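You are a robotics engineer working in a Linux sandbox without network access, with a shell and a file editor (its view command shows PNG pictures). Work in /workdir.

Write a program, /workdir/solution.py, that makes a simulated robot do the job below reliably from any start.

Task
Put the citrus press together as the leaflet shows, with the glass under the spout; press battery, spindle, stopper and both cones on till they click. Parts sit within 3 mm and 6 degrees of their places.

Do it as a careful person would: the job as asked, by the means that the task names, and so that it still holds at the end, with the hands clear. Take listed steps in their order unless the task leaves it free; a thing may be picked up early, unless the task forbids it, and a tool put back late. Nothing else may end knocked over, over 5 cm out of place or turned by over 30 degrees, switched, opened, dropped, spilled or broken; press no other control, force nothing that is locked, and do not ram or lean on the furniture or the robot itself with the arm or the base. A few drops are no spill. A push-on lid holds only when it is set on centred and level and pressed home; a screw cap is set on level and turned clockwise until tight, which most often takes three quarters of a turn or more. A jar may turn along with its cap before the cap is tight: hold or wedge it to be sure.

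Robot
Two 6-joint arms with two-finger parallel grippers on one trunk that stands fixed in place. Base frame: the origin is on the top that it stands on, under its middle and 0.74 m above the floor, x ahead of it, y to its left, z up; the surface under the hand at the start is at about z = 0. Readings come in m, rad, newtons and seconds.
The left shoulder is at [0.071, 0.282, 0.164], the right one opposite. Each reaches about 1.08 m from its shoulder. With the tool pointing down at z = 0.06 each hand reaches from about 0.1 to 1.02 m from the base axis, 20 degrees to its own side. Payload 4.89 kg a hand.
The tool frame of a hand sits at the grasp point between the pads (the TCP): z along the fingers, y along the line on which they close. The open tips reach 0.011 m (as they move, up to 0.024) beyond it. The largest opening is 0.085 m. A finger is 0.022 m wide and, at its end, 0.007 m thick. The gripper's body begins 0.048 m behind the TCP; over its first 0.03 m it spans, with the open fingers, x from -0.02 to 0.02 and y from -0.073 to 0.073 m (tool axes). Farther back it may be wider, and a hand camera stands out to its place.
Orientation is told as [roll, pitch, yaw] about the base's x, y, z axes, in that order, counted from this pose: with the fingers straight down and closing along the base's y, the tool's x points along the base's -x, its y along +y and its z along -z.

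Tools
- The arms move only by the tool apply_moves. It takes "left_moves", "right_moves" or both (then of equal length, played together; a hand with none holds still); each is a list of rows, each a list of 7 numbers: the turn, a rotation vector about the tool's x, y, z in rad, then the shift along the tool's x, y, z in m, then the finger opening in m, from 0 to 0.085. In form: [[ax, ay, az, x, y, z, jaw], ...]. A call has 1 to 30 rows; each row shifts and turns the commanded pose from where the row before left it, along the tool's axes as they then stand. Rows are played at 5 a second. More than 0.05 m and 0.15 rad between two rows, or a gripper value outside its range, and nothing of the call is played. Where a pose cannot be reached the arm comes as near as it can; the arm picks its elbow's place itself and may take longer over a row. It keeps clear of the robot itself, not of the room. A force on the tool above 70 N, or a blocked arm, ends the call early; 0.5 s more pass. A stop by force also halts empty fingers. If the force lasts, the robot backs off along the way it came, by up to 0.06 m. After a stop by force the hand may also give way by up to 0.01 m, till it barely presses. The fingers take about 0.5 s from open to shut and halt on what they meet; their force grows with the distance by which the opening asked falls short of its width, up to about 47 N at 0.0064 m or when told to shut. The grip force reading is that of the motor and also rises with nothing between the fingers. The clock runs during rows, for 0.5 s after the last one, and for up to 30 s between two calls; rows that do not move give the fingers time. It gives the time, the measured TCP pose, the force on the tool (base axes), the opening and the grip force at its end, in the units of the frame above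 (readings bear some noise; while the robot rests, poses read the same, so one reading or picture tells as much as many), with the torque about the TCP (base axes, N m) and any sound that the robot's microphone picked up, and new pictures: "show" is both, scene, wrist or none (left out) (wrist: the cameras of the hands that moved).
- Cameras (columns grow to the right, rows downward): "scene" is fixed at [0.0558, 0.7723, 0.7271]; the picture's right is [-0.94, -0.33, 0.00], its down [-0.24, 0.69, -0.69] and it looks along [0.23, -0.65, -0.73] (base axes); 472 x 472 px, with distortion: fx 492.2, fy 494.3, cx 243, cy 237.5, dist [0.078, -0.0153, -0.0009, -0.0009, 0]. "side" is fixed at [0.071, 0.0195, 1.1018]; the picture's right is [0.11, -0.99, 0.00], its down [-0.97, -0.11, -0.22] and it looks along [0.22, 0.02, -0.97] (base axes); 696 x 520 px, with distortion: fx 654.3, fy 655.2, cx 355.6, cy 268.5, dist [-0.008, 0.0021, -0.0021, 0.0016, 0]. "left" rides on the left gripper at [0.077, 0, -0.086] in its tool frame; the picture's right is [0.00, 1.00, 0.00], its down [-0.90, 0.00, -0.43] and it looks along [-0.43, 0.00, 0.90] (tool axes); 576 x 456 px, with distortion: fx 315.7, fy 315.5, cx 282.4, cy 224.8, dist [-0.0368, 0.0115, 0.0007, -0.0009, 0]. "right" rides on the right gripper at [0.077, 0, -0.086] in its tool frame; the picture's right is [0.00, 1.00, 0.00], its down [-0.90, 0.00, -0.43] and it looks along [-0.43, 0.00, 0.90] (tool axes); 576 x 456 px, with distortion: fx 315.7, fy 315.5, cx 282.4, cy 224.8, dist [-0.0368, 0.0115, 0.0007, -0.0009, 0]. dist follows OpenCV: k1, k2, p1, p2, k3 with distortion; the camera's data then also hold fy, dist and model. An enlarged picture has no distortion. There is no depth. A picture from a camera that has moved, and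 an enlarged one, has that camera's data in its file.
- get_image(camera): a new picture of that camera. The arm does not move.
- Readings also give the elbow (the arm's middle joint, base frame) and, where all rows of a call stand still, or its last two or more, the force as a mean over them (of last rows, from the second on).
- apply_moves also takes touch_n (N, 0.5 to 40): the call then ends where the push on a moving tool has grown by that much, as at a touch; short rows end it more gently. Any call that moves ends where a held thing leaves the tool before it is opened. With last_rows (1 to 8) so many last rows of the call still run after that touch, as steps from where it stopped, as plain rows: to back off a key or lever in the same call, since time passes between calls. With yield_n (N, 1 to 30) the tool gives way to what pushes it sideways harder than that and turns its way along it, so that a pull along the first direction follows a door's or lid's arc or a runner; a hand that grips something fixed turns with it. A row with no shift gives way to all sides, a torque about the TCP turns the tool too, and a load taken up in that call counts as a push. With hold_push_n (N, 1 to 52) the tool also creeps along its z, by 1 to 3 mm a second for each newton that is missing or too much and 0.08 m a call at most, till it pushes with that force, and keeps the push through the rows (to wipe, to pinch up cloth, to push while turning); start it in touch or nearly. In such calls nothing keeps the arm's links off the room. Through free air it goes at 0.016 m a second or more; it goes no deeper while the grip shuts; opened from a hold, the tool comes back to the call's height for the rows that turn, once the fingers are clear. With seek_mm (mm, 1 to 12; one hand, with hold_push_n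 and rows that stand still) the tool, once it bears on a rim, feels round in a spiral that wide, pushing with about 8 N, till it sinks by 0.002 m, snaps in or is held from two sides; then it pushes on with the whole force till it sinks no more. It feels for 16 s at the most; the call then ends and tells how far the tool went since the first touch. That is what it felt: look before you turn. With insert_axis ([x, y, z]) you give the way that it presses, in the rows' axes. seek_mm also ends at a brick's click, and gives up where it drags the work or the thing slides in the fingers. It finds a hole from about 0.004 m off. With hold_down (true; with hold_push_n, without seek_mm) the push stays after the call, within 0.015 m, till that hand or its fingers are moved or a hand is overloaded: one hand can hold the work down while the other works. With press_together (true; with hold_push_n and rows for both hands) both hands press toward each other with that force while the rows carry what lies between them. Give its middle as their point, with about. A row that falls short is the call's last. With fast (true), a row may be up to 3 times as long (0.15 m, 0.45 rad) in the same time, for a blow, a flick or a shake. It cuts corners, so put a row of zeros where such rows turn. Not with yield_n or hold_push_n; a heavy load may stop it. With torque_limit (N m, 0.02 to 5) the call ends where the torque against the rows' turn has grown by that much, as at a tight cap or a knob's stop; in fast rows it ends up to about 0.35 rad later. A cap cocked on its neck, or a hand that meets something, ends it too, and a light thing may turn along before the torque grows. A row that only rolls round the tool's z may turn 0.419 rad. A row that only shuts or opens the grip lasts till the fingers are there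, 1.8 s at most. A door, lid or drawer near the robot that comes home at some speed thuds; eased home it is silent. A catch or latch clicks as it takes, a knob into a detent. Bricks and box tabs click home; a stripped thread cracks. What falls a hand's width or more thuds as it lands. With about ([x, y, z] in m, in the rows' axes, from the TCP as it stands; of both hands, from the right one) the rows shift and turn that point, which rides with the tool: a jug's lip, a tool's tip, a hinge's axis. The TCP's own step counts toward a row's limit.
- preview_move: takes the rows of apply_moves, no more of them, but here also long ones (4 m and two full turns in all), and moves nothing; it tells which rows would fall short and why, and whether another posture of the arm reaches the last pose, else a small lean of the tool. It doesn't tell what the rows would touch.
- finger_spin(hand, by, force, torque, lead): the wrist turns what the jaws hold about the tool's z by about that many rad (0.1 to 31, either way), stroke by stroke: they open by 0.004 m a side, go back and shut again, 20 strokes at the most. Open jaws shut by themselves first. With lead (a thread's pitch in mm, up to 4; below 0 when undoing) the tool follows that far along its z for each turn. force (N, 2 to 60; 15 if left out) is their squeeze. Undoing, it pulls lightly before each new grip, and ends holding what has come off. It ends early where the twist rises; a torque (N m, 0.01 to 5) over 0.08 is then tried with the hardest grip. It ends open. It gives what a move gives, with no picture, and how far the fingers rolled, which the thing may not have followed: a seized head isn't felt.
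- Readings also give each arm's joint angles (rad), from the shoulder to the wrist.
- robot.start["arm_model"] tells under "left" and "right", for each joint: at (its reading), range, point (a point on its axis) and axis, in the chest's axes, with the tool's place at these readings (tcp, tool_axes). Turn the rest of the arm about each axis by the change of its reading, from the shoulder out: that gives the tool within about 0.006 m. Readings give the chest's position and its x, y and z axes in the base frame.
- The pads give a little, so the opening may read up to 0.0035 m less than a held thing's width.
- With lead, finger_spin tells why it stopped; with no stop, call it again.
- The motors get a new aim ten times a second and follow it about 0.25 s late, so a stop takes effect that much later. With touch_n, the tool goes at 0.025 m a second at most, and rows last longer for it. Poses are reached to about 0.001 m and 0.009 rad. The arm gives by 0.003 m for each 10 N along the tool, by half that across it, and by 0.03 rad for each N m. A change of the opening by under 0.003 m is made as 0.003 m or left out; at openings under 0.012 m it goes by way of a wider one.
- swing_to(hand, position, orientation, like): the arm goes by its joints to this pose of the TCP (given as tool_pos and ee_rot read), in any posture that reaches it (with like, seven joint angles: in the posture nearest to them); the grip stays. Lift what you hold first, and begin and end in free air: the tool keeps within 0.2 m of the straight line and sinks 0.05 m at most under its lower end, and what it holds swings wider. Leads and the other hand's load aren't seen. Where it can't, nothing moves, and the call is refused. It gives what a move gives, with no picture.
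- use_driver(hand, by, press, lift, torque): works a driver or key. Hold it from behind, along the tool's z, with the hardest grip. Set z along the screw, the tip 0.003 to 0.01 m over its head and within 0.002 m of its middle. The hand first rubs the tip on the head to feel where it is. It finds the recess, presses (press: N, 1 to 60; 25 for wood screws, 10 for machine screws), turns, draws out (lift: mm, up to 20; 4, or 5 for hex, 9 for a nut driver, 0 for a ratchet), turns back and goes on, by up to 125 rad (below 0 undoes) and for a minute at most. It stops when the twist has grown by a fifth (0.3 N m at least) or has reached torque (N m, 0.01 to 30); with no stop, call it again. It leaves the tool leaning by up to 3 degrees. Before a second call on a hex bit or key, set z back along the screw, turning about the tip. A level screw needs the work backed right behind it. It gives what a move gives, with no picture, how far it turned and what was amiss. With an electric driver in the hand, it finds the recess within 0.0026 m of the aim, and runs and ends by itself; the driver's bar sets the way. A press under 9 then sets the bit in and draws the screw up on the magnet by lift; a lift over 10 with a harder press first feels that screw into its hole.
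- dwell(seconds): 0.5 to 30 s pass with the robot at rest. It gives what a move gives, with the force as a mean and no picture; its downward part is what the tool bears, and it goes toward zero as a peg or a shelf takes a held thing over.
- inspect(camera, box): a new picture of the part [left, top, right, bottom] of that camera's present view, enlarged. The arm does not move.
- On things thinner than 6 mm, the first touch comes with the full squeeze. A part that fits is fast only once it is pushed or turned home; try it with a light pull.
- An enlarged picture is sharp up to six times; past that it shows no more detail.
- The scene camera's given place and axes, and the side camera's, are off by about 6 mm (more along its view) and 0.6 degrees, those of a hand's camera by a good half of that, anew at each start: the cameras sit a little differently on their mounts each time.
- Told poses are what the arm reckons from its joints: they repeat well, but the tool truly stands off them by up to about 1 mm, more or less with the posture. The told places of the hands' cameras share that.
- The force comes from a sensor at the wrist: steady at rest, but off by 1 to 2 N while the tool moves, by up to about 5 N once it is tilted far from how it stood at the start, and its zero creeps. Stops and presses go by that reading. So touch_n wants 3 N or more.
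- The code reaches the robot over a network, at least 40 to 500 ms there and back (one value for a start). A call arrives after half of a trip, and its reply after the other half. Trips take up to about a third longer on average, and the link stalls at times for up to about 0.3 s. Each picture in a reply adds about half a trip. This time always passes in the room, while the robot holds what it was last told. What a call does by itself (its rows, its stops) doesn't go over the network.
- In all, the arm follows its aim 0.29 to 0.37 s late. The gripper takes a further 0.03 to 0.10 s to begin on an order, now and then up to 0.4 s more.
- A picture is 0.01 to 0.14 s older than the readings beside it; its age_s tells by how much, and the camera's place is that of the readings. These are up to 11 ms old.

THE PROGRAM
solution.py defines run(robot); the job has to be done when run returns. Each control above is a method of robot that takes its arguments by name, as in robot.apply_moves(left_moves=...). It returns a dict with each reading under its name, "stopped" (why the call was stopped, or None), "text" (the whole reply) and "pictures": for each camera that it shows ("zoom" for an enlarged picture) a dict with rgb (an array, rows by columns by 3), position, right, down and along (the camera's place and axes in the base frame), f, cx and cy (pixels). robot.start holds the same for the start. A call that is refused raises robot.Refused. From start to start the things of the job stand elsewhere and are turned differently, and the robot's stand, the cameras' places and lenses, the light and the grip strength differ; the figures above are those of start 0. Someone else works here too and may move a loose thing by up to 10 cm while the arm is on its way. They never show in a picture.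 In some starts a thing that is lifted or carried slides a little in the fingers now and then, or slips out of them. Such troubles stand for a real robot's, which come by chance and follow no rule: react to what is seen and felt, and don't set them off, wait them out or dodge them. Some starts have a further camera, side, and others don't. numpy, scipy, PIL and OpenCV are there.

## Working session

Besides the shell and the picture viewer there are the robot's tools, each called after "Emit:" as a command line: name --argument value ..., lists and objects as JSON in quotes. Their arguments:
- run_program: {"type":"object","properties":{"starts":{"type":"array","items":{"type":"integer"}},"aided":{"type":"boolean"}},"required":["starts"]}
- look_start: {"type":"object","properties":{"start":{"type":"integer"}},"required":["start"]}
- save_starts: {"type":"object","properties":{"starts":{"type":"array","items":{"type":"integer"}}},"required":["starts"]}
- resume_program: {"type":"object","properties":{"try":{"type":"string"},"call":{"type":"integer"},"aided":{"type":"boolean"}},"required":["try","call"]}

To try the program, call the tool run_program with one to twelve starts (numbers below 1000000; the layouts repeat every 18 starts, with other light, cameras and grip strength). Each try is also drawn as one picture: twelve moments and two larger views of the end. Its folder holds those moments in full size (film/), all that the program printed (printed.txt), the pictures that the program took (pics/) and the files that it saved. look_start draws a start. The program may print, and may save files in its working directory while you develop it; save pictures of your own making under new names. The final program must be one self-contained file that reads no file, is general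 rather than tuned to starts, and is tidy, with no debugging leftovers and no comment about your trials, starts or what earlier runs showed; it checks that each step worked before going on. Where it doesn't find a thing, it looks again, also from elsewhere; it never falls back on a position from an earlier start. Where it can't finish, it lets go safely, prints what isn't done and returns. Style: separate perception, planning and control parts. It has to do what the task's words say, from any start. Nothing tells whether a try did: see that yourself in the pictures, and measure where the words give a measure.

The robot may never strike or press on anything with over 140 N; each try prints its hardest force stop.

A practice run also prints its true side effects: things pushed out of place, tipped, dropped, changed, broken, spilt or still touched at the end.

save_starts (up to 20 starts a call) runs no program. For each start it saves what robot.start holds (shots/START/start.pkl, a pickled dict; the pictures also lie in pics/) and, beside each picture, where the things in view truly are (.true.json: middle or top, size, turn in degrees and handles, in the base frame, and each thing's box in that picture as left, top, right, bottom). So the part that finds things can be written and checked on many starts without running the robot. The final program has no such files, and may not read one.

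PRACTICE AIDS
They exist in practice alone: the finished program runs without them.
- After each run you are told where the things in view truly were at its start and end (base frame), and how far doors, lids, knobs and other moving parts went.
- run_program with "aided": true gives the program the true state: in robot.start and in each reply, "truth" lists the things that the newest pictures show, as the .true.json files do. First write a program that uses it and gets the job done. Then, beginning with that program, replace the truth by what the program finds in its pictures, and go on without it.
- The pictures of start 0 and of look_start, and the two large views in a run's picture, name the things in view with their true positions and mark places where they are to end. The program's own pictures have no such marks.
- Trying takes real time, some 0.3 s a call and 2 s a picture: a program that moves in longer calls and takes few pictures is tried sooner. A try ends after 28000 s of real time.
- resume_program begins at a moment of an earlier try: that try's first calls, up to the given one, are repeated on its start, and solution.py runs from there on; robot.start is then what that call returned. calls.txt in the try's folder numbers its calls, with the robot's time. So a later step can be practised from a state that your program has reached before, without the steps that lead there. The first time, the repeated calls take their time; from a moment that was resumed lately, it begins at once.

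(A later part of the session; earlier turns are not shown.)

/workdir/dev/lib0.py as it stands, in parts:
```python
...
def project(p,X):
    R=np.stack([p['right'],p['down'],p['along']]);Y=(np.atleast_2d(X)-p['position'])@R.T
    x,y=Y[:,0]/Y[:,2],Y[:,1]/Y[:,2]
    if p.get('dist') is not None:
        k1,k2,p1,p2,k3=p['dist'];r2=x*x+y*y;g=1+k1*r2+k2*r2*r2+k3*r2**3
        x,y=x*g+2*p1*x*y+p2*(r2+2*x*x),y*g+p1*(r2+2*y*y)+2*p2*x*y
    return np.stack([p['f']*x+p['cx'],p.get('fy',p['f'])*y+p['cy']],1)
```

Emit:
run_program --starts '[8]'

```text
start 8: the program ran to its end; ended at 369 s after 258 calls; force stops 0; side effects: none; picture: runs/003_start8/film.png
truly, at the start (base frame, m): citrus press base middle [0.311, 0.065, 0.053], turned -90.0 degrees; drip dish middle [0.268, -0.252, 0.015], turned -90.0 degrees; juice glass middle [0.462, -0.337, 0.044], turned 169.0 degrees; seal ring middle [0.234, 0.41, 0.013], turned 98.0 degrees; juice collector middle [0.378, 0.302, 0.025], turned 179.0 degrees; pulp sieve middle [0.446, 0.465, 0.022], turned 143.0 degrees; dust cover middle [0.402, -0.141, 0.039], turned -90.0 degrees; battery middle [0.221, -0.337, 0.018], turned -143.0 degrees; drive spindle middle [0.246, 0.479, 0.016], turned -87.0 degrees; spout stopper middle [0.431, 0.178, 0.012], turned -124.0 degrees; small cone middle [0.222, -0.144, 0.027], turned -110.0 degrees; large cone middle [0.365, -0.242, 0.032], turned -90.0 degrees; citrus press leaflet middle [0.59, -0.007, 0.133], turned -89.0 degrees; citrus press parts board middle [0.337, 0.358, 0.011], turned -91.0 degrees; citrus press parts board middle [0.34, -0.227, 0.004], turned -90.0 degrees
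truly, at the end (base frame, m): citrus press base middle [0.311, 0.065, 0.053], turned -90.0 degrees; drip dish middle [0.268, -0.252, 0.015], turned -90.0 degrees; juice glass middle [0.462, -0.337, 0.044], turned 169.0 degrees; seal ring middle [0.234, 0.41, 0.013], turned 98.0 degrees; juice collector middle [0.378, 0.302, 0.025], turned 179.0 degrees; pulp sieve middle [0.446, 0.465, 0.022], turned 143.0 degrees; dust cover middle [0.402, -0.141, 0.039], turned -90.0 degrees; battery middle [0.221, -0.337, 0.018], turned -143.0 degrees; drive spindle middle [0.246, 0.479, 0.016], turned -87.0 degrees; spout stopper middle [0.431, 0.178, 0.012], turned -124.0 degrees; small cone middle [0.222, -0.144, 0.027], turned -110.0 degrees; large cone middle [0.365, -0.242, 0.032], turned -90.0 degrees; citrus press leaflet middle [0.59, -0.007, 0.133], turned -89.0 degrees; citrus press parts board middle [0.34, -0.227, 0.004], turned -90.0 degrees
0003 -0.0001] [-0.001   0.0054 -0.0063]
left stopper 22 225 [-0.0009  0.      0.0006] [0.0007 0.0021 0.002 ]
left stopper 22 110 [ 0.0003 -0.0004 -0.0029] [-0.007   0.0121 -0.0052]
right base 88 180 [ 0.0004 -0.0005  0.0002] [-0.0014 -0.0028 -0.0029]
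right base 50 90 [-0.008   0.0054  0.0019] [ 0.022   0.0306 -0.1217]
right base 50 270 [-0.0009  0.0012 -0.0001] [0.0017 0.0004 0.0034]
right base 50 135 [-0.0509 -0.0131  0.0262] [-0.0057  0.2011 -0.4868]
right base 22 270 [ 0.0006 -0.0001  0.0005] [0.0019 0.0001 0.0028]
right bay 88 180 [ 0.0011  0.0007 -0.0011] [-0.0035 -0.0018 -0.0069]
right bay 50 180 [0.0001 0.0002 0.0008] [0.0047 0.0004 0.0036]
right bay 50 90 [-0.0322 -0.0424  0.0181] [-0.5637  0.0606 -1.2082]
right bay 22 270 [-0.0001 -0.0001 -0.0002] [-0.0002  0.0041 -0.0031]
right bay 22 290 [-0.0004  0.0004  0.0006] [-0.0011 -0.0049  0.0028]
right recess 50 270 [ 0.0004 -0.0011 -0.    ] [0.0008 0.0024 0.0016]
right dish 88 180 [ 0.0004  0.0003 -0.0003] [ 0.0024  0.0032 -0.002 ]
right dish 50 90 [-0.0002  0.0008 -0.0001] [0.0005 0.0024 0.0011]
right dish 22 90 [ 0.0004 -0.0008  0.0006] [-0.0042 -0.0009  0.0042]
right dish 22 110 [-0.0004  0.0004 -0.0005] [ 0.0024 -0.0029 -0.0034]
right glass 50 180 [0.0011 0.0001 0.0013] [ 0.002   0.0004 -0.    ]
right glass 22 135 [-0.0008 -0.0003 -0.0009] [-0.0055  0.0041  0.0033]
STOP stopped in row 16 (right hand): the arm was blocked; the commanded pose is now the measured one
right glass 22 225 [-0.0601  0.0334  0.0043] [-0.2921  0.3215  0.285 ]
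right cover 50 180 [ 0.0001  0.0001 -0.    ] [-0.0009 -0.0036 -0.0018]
right cover 22 110 [-0.      0.0003  0.0004] [0.0042 0.0001 0.0002]
right cover 22 250 [-0.0074  0.004  -0.0035] [-0.0412  0.0387  0.0585]
right battery 50 45 [-0.0001  0.0004 -0.0002] [ 0.0006  0.0024 -0.0029]
right battery 22 90 [0.0003 0.0001 0.0001] [ 0.0055 -0.0029 -0.001 ]
right battery 22 70 [ 0.0001  0.0002 -0.    ] [-0.0065 -0.0009  0.0018]
right small 88 180 [ 0.0002  0.0004 -0.0002] [-0.0004  0.0022  0.002 ]
right small 50 90 [-0.0006  0.0003 -0.0001] [ 0.0013  0.0024 -0.0034]
right small 22 90 [-0.0118  0.0031  0.0093] [ 0.0086  0.0511 -0.0014]
right small 22 70 [ 0.0002 -0.0004  0.0003] [ 0.0025  0.0001 -0.0011]
right large 88 180 [-0.0004  0.0006 -0.0014] [ 0.0004  0.0002 -0.002 ]
right large 50 90 [-0.0002 -0.0004  0.0002] [-0.0028  0.0004 -0.0016]
right large 22 90 [0.0001 0.0004 0.0007] [ 0.0022 -0.0009  0.0031]
right large 22 110 [ 0.0001  0.0004 -0.0002] [ 0.0042 -0.0029  0.0002]
```

```bash
cd /workdir; ls runs/003_start8; cat runs/003_start8/printed.txt | head -48; cd dev; python3 -c "
from lib0 import *
from PIL import Image, ImageDraw
D=pickle.load(open('../runs/003_start8/ex1.pkl','rb'))
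print(len(D),[(i,d['n']) for i,d in enumerate(D)])
"
```

```text
calls.txt
ex1.pkl
film
film.png
pics
printed.txt
solution.py
STOP stopped in row 16 (right hand): the arm was blocked (forearm on something outside); the commanded pose is now the measured one
left base 88 180 [ 0.0009 -0.0001 -0.    ] [ 0.001   0.0022 -0.    ]
left base 50 90 [-0.0002 -0.0002 -0.    ] [ 0.0012  0.0024 -0.0016]
left base 50 270 [-0.0008 -0.0001 -0.0006] [-0.0003  0.0054  0.0034]
left base 50 135 [0.0002 0.     0.0001] [-0.0083  0.0024  0.0015]
left top 88 180 [ 0.0003 -0.0007 -0.0005] [0.0079 0.0022 0.0049]
left top 50 180 [ 0.0001 -0.0001 -0.0005] [-0.0031  0.0004  0.0018]
left top 50 90 [ 0.0005  0.0009 -0.0002] [-0.0049 -0.0036  0.0002]
left top 22 90 [-0.0003 -0.0005 -0.0002] [0.0012 0.0051 0.0001]
left top 22 270 [-0.0001 -0.0003 -0.0002] [ 0.002   0.0001 -0.0007]
left bay 88 180 [0.     0.     0.0008] [ 0.0002  0.0002 -0.001 ]
left bay 50 180 [-0.0002  0.0008 -0.0009] [ 0.0037  0.0024 -0.0027]
left bay 50 90 [-0.0003  0.0004  0.0003] [ 0.0015  0.0044 -0.0052]
left bay 22 270 [ 0.0002  0.0014 -0.0004] [0.0015 0.0021 0.0011]
left bay 22 290 [-0.0007 -0.     -0.0004] [ 0.0042 -0.0019 -0.0042]
left recess 88 180 [0.0003 0.0002 0.0003] [-0.002   0.0022  0.    ]
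left recess 50 180 [-0.001   0.0002 -0.0001] [ 0.0041  0.0024 -0.0018]
left collector 88 180 [ 0.0004 -0.0002  0.    ] [ 0.     -0.0008 -0.    ]
left collector 50 90 [-0.0001  0.0005 -0.0001] [ 0.001  -0.0016  0.002 ]
left collector 50 270 [-0.      0.0001  0.0003] [ 0.003   0.0024 -0.002 ]
left collector 22 270 [ 0.0006 -0.0002  0.0005] [-0.0006 -0.0049 -0.0019]
left collector 22 250 [-0.0008  0.0001  0.0004] [-0.0048  0.0021 -0.0013]
left sieve 22 250 [ 0.0004 -0.0007 -0.0006] [0.0026 0.0001 0.0004]
left ring 22 270 [-0.0007 -0.      0.0004] [ 0.0031 -0.0009  0.0022]
left ring 22 290 [-0.0004 -0.0005  0.0007] [-0.0062  0.0001 -0.003 ]
left spindle 50 45 [ 0.0005  0.001  -0.0003] [0.0008 0.0004 0.0016]
left spindle 22 290 [-0.0008  0.0003  0.0001] [-0.0001 -0.0009 -0.0001]
left stopper 50 180 [ 0.0007 -0.0003 -0.0001] [-0.001   0.0054 -0.0063]
left stopper 22 225 [-0.0009  0.      0.0006] [0.0007 0.0021 0.002 ]
left stopper 22 110 [ 0.0003 -0.0004 -0.0029] [-0.007   0.0121 -0.0052]
right base 88 180 [ 0.0004 -0.0005  0.0002] [-0.0014 -0.0028 -0.0029]
right base 50 90 [-0.008   0.0054  0.0019] [ 0.022   0.0306 -0.1217]
right base 50 270 [-0.0009  0.0012 -0.0001] [0.0017 0.0004 0.0034]
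right base 50 135 [-0.0509 -0.0131  0.0262] [-0.0057  0.2011 -0.4868]
right base 22 270 [ 0.0006 -0.0001  0.0005] [0.0019 0.0001 0.0028]
right bay 88 180 [ 0.0011  0.0007 -0.0011] [-0.0035 -0.0018 -0.0069]
right bay 50 180 [0.0001 0.0002 0.0008] [0.0047 0.0004 0.0036]
right bay 50 90 [-0.0322 -0.0424  0.0181] [-0.5637  0.0606 -1.2082]
right bay 22 270 [-0.0001 -0.0001 -0.0002] [-0.0002  0.0041 -0.0031]
right bay 22 290 [-0.0004  0.0004  0.0006] [-0.0011 -0.0049  0.0028]
right recess 50 270 [ 0.0004 -0.0011 -0.    ] [0.0008 0.0024 0.0016]
right dish 88 180 [ 0.0004  0.0003 -0.0003] [ 0.0024  0.0032 -0.002 ]
right dish 50 90 [-0.0002  0.0008 -0.0001] [0.0005 0.0024 0.0011]
right dish 22 90 [ 0.0004 -0.0008  0.0006] [-0.0042 -0.0009  0.0042]
right dish 22 110 [-0.0004  0.0004 -0.0005] [ 0.0024 -0.0029 -0.0034]
right glass 50 180 [0.0011 0.0001 0.0013] [ 0.002   0.0004 -0.    ]
right glass 22 135 [-0.0008 -0.0003 -0.0009] [-0.0055  0.0041  0.0033]
STOP stopped in row 16 (right hand): the arm was blocked; the commanded pose is now the measured one
61 [(0, 'base'), (1, 'base'), (2, 'base'), (3, 'base'), (4, 'top'), (5, 'top'), (6, 'top'), (7, 'top'), (8, 'top'), (9, 'bay'), (10, 'bay'), (11, 'bay'), (12, 'bay'), (13, 'bay'), (14, 'recess'), (15, 'recess'), (16, 'collector'), (17, 'collector'), (18, 'collector'), (19, 'collector'), (20, 'collector'), (21, 'sieve'), (22, 'ring'), (23, 'ring'), (24, 'spindle'), (25, 'spindle'), (26, 'stopper'), (27, 'stopper'), (28, 'stopper'), (29, 'base'), (30, 'base'), (31, 'base'), (32, 'base'), (33, 'base'), (34, 'bay'), (35, 'bay'), (36, 'bay'), (37, 'bay'), (38, 'bay'), (39, 'recess'), (40, 'dish'), (41, 'dish'), (42, 'dish'), (43, 'dish'), (44, 'glass'), (45, 'glass'), (46, 'glass'), (47, 'cover'), (48, 'cover'), (49, 'cover'), (50, 'battery'),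 (51, 'battery'), (52, 'battery'), (53, 'small'), (54, 'small'), (55, 'small'), (56, 'small'), (57, 'large'), (58, 'large'), (59, 'large'), (60, 'large')]
```

View /workdir/runs/003_start8/film.png

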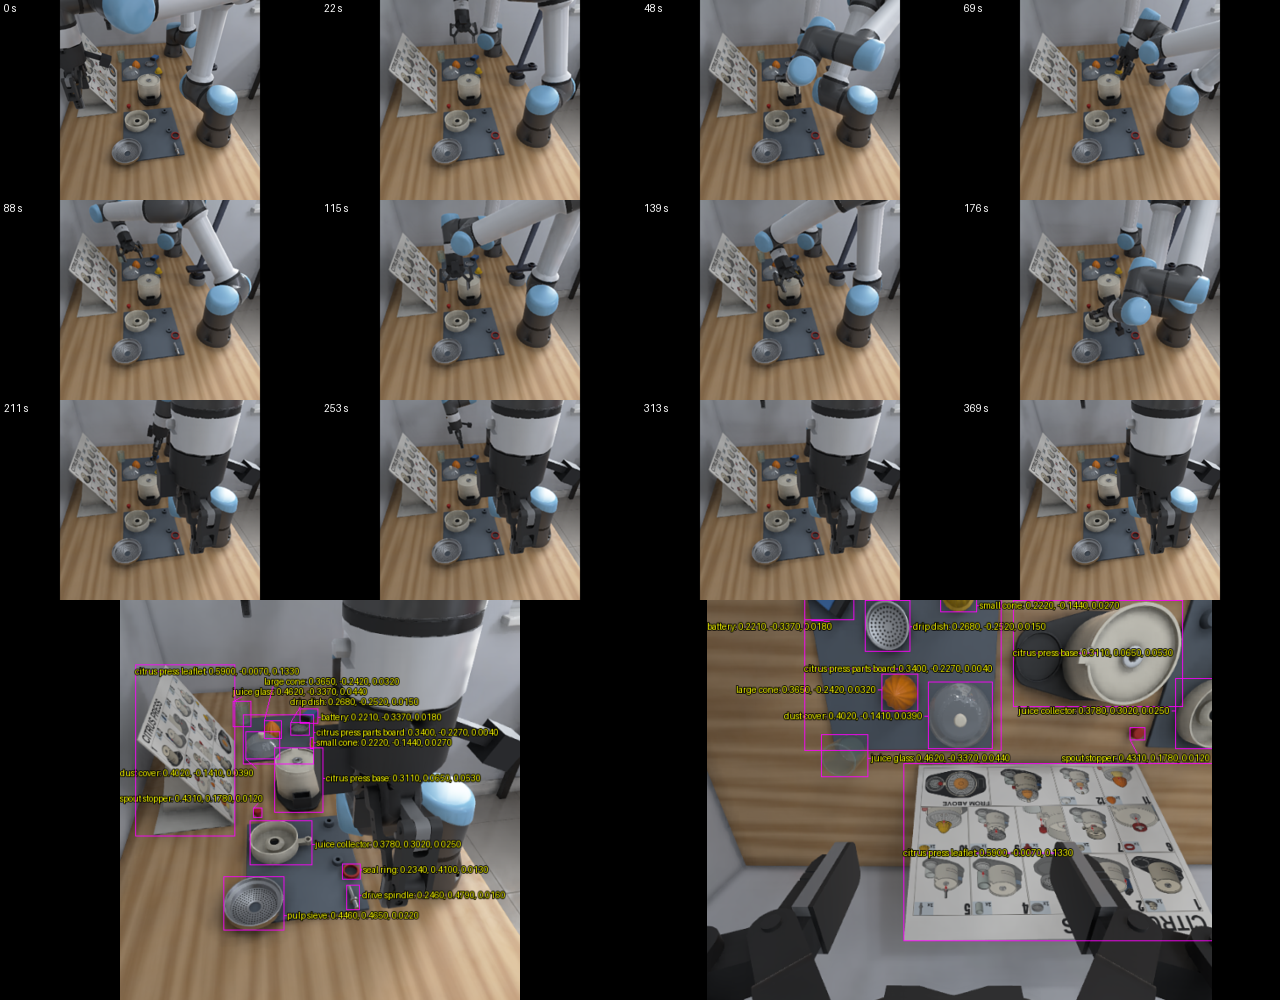

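View /tmp/m_scene0.png

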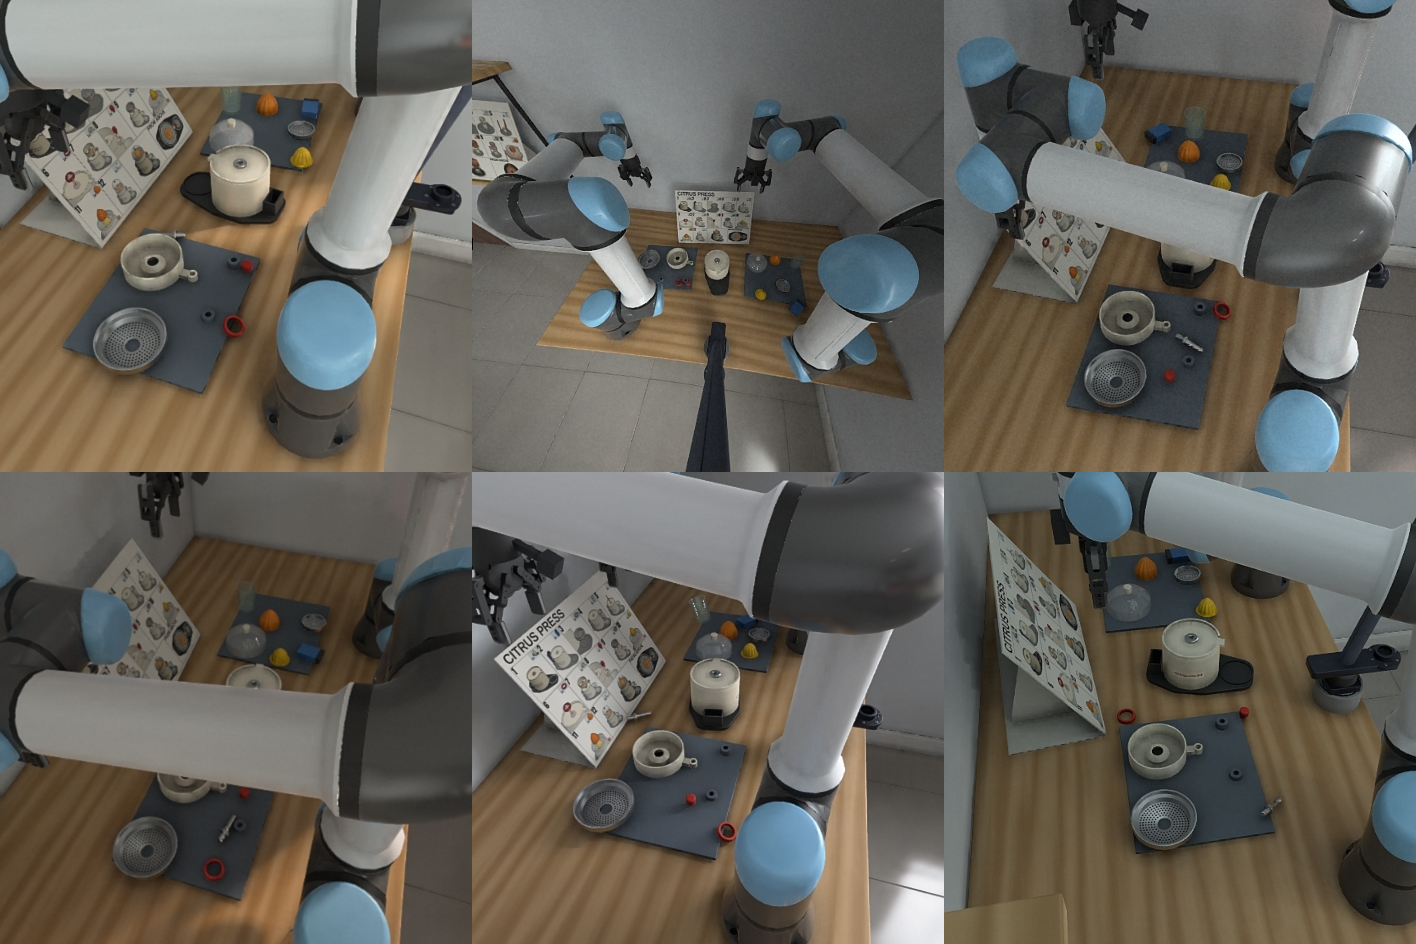

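```bash
cd /workdir/dev; cat > mont.py <<'E'
import pickle,sys,numpy as np
from PIL import Image, ImageDraw
def mont(ims,labels,out,cols=3,rot=True,gain=1.0,size=None):
    w,h=size or (576,456);rows=(len(ims)+cols-1)//cols
    M=Image.new('RGB',(w*cols,h*rows))
    for k,(a,l) in enumerate(zip(ims,labels)):
        a=(255*(a/255.)**gain).astype(np.uint8)
        im=Image.fromarray(a[::-1,::-1] if rot else a)
        if size: im.thumbnail(size)
        ImageDraw.Draw(im).text((4,4),l,fill=(255,255,0));M.paste(im,((k%cols)*w,(k//cols)*h))
    M.save(out)
if __name__=='__main__':
    D=pickle.load(open(sys.argv[1],'rb'));idx=[int(a) for a in sys.argv[2:]]
    mont([D[i]['zoom']['rgb'] for i in idx],[f"{i} {D[i]['n']} {D[i]['el']} {D[i]['az']}" for i in idx],'/tmp/m.png',gain=0.75)
E
python3 mont.py ../runs/003_start8/ex1.pkl 0 2 3 4 5 8 9 10 11 14 15 39; cp /tmp/m.png /tmp/m1.png;python3 mont.py ../runs/003_start8/ex1.pkl 16 17 19 21 22 24 25 26 27 40 41 42; cp /tmp/m.png /tmp/m2.png; python3 mont.py ../runs/003_start8/ex1.pkl 44 45 47 48 50 51 53 54 56 57 58 59
```

```text
(no output)
```

View /tmp/m1.png

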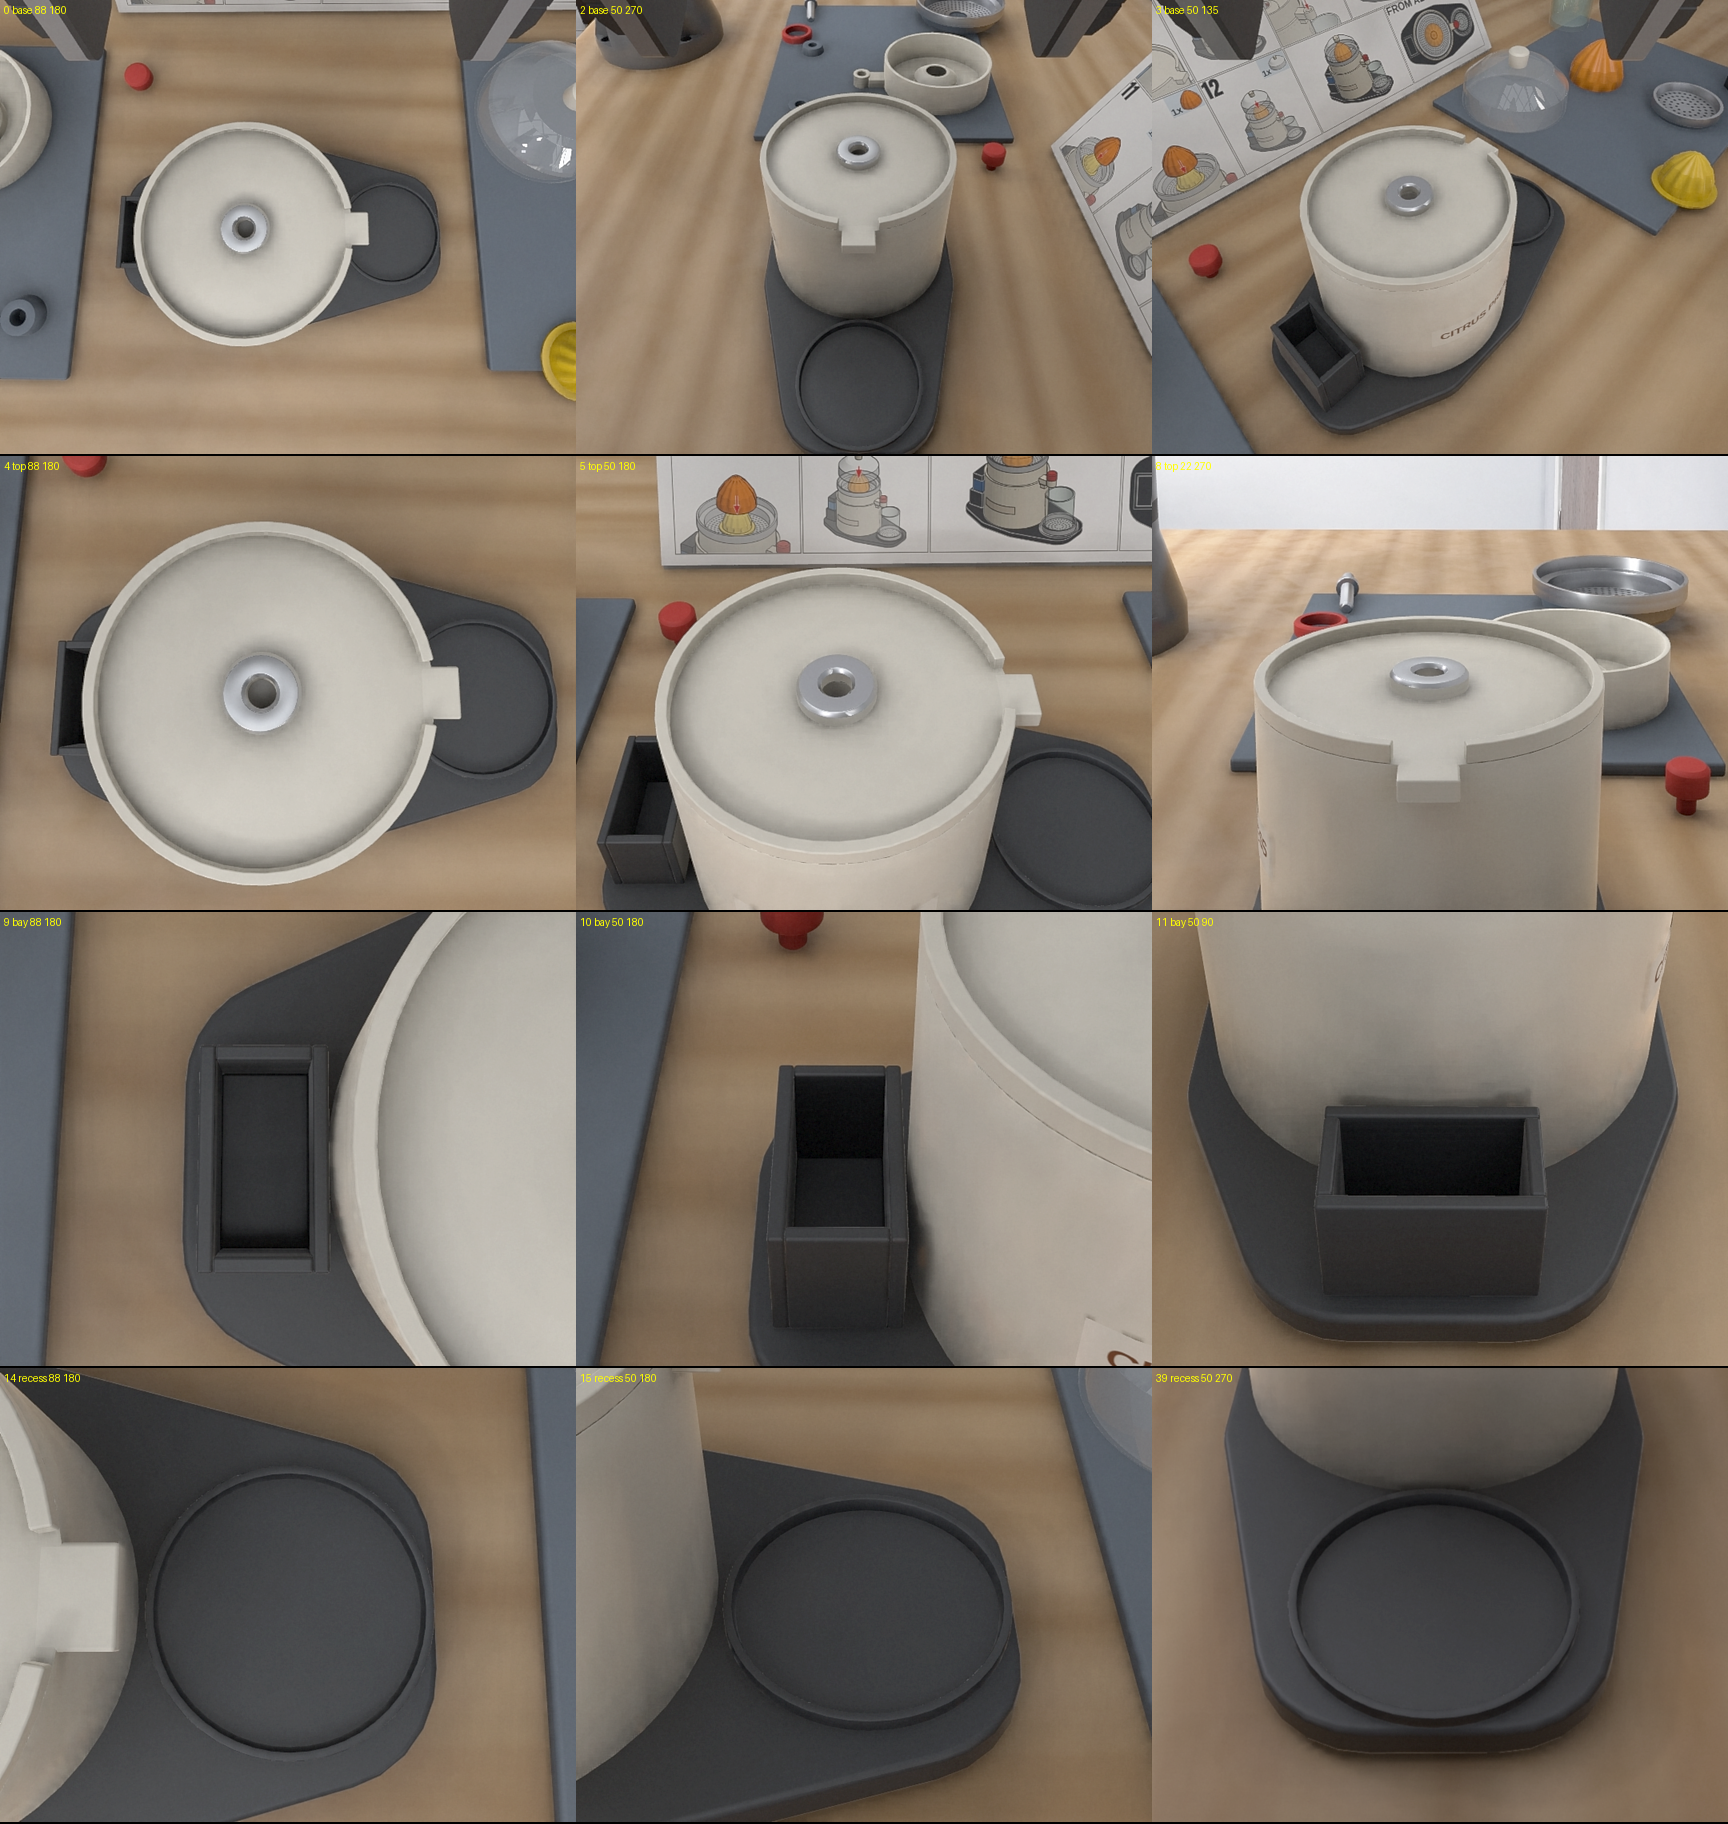

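View /tmp/m2.png

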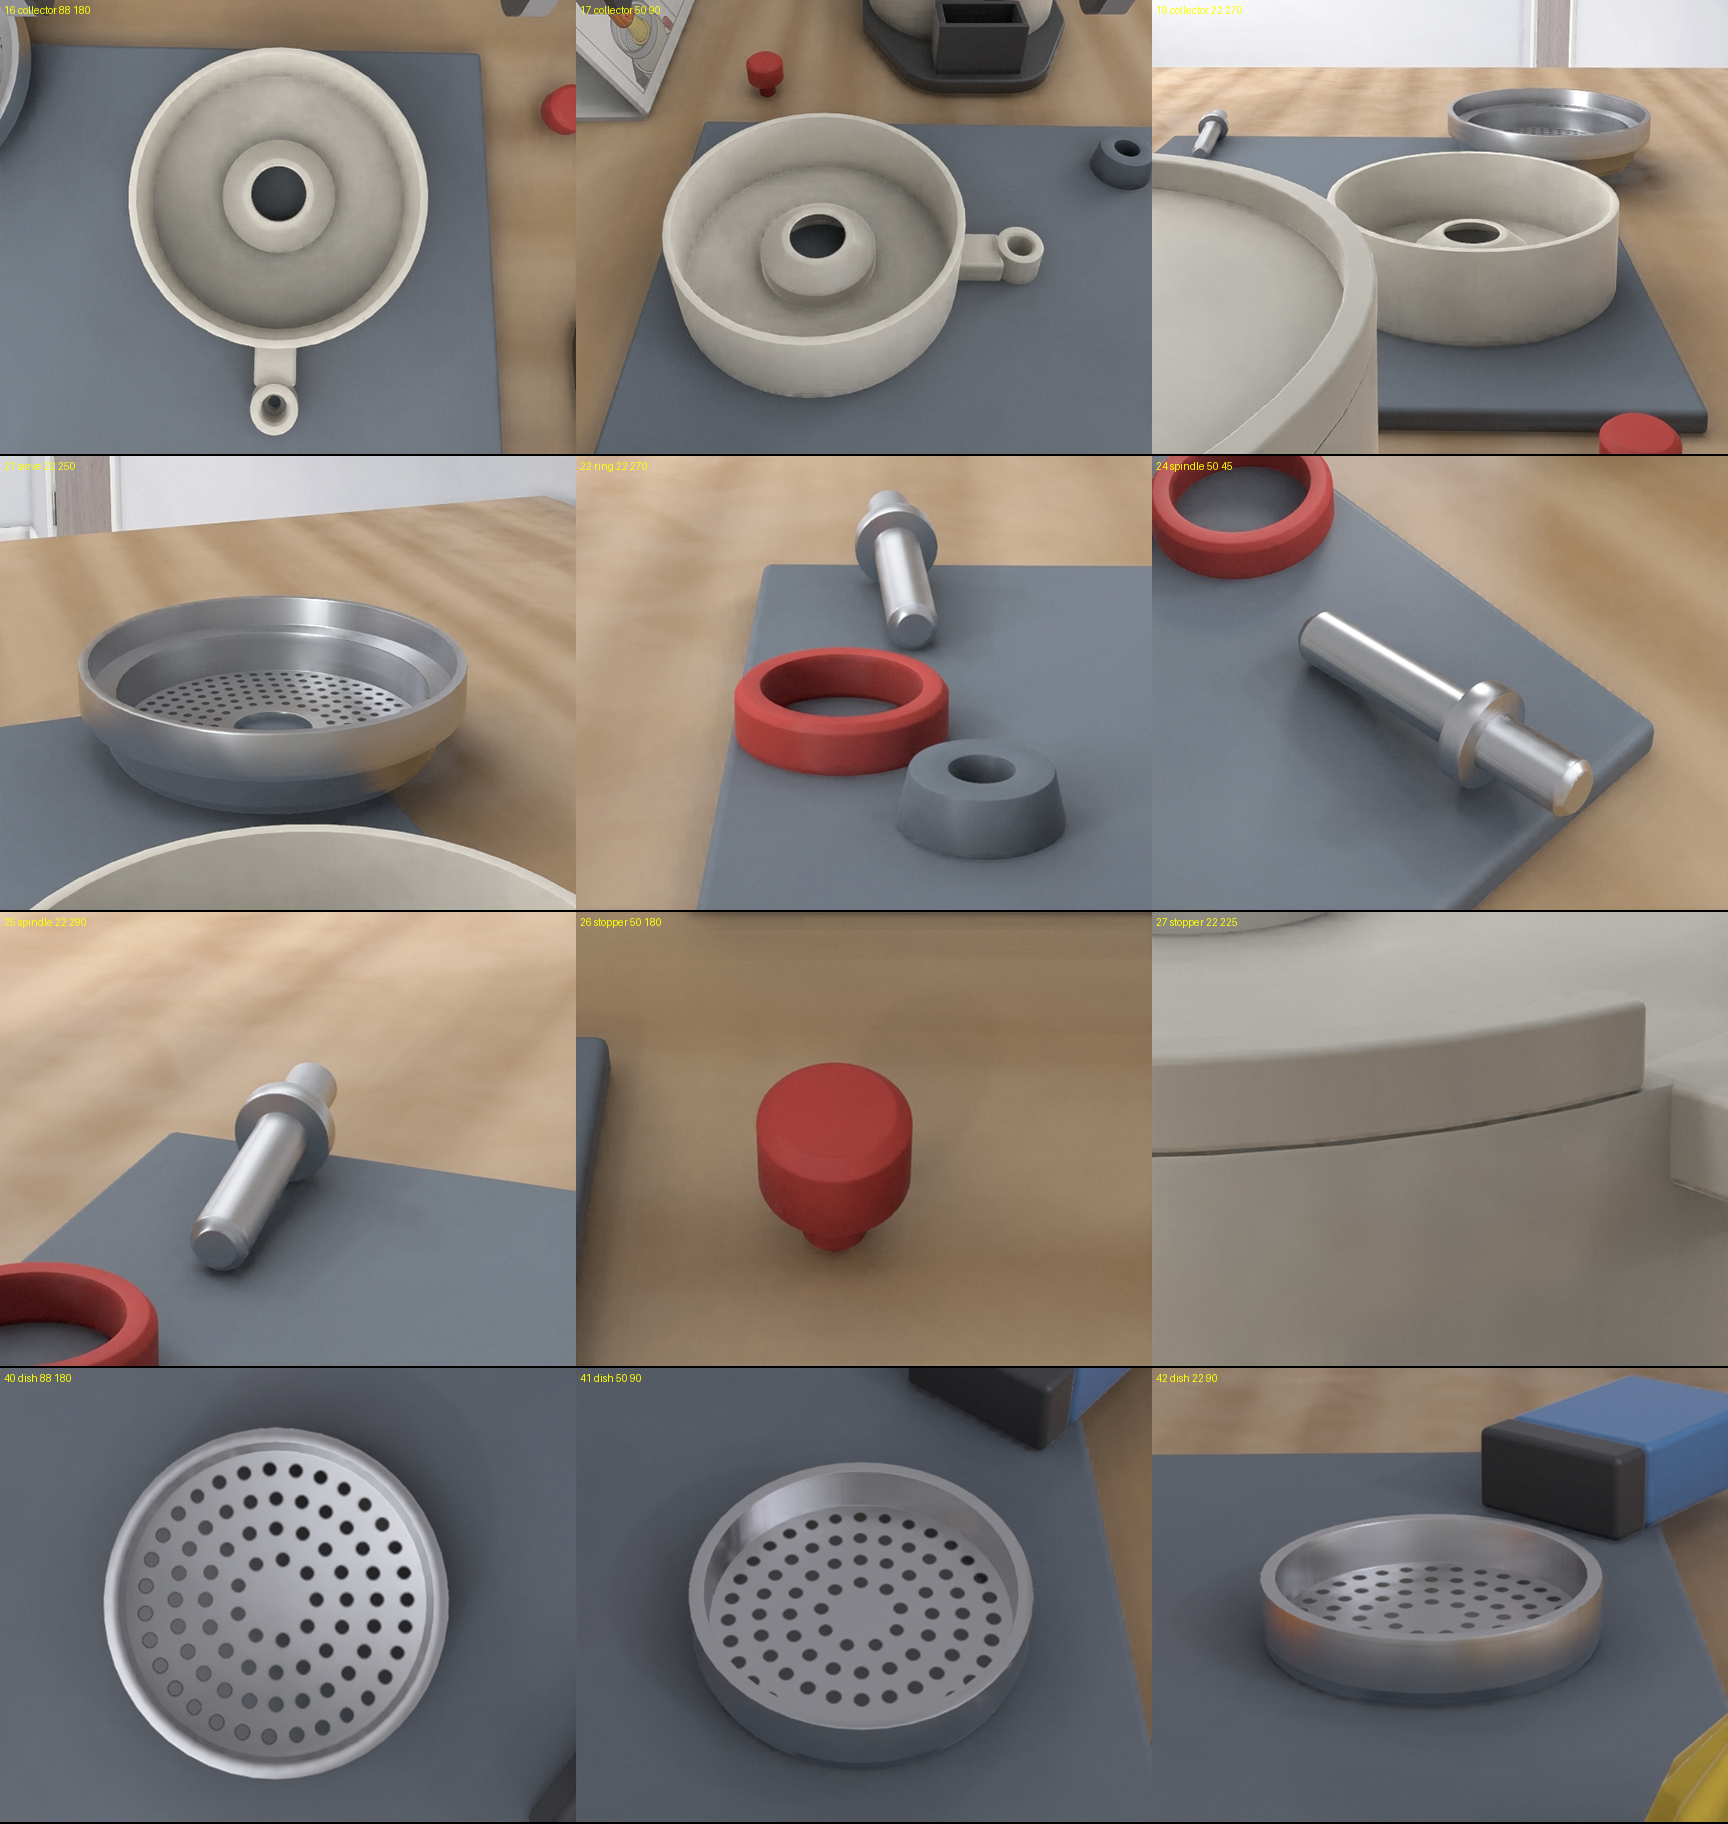

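View /tmp/m.png

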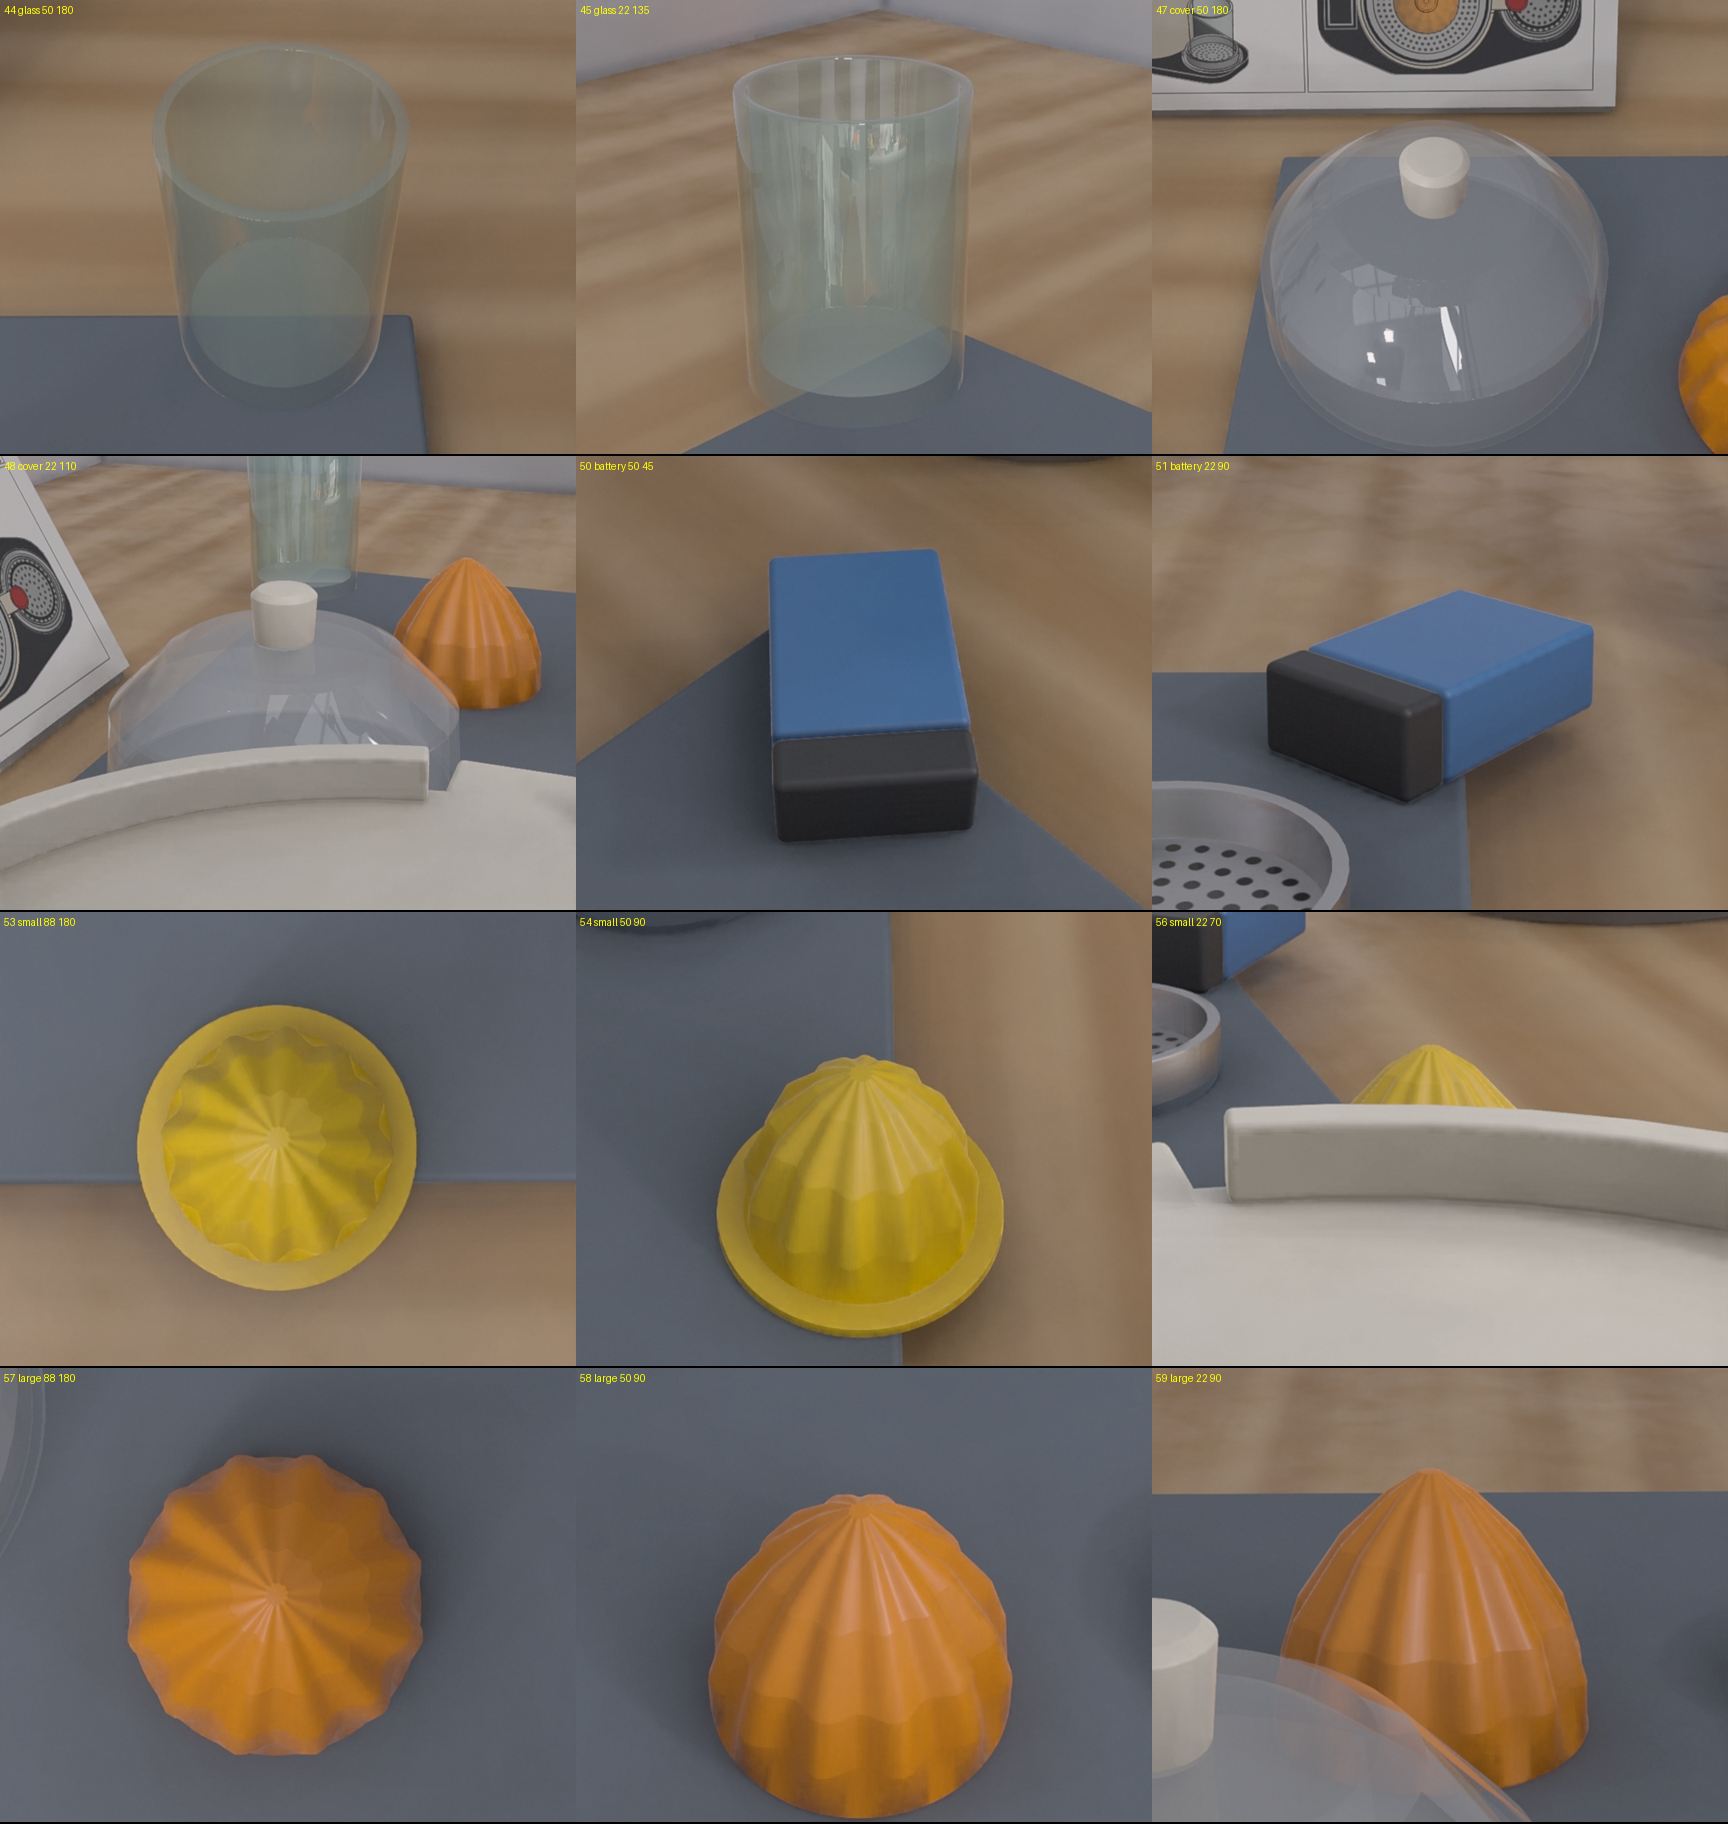

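```bash
cd /workdir/dev; cat > t.py <<'E'
from lib0 import *
from mont import mont
ims=[]
xs=np.arange(0.95,-0.25,-0.005);ys=np.arange(1.1,-1.2,-0.005)
X,Y=np.meshgrid(xs,ys,indexing='ij');P=np.stack([X,Y,0*X],-1).reshape(-1,3)
for i in range(18):
    d=pickle.load(open(f'../shots/{i}/start.pkl','rb'));p=d['pictures']['side']
    uv=project(p,P).reshape(*X.shape,2).astype(np.float32)
    o=cv2.remap(p['rgb'],uv[...,0],uv[...,1],cv2.INTER_LINEAR)
    for y in (-0.8,-0.7,-0.9,0.7,0.8): o[::3,int((1.1-y)/.005)]=(255,0,0) if abs(y)==0.8 else (0,255,0)
    for x in (0.7,0): o[int((0.95-x)/.005),::3]=(255,0,0)
    ims.append(o)
mont(ims,[str(i) for i in range(18)],'/tmp/m.png',cols=4,rot=False,size=(460,240),gain=0.8)
E
python3 t.py
```

```text
(no output)
```

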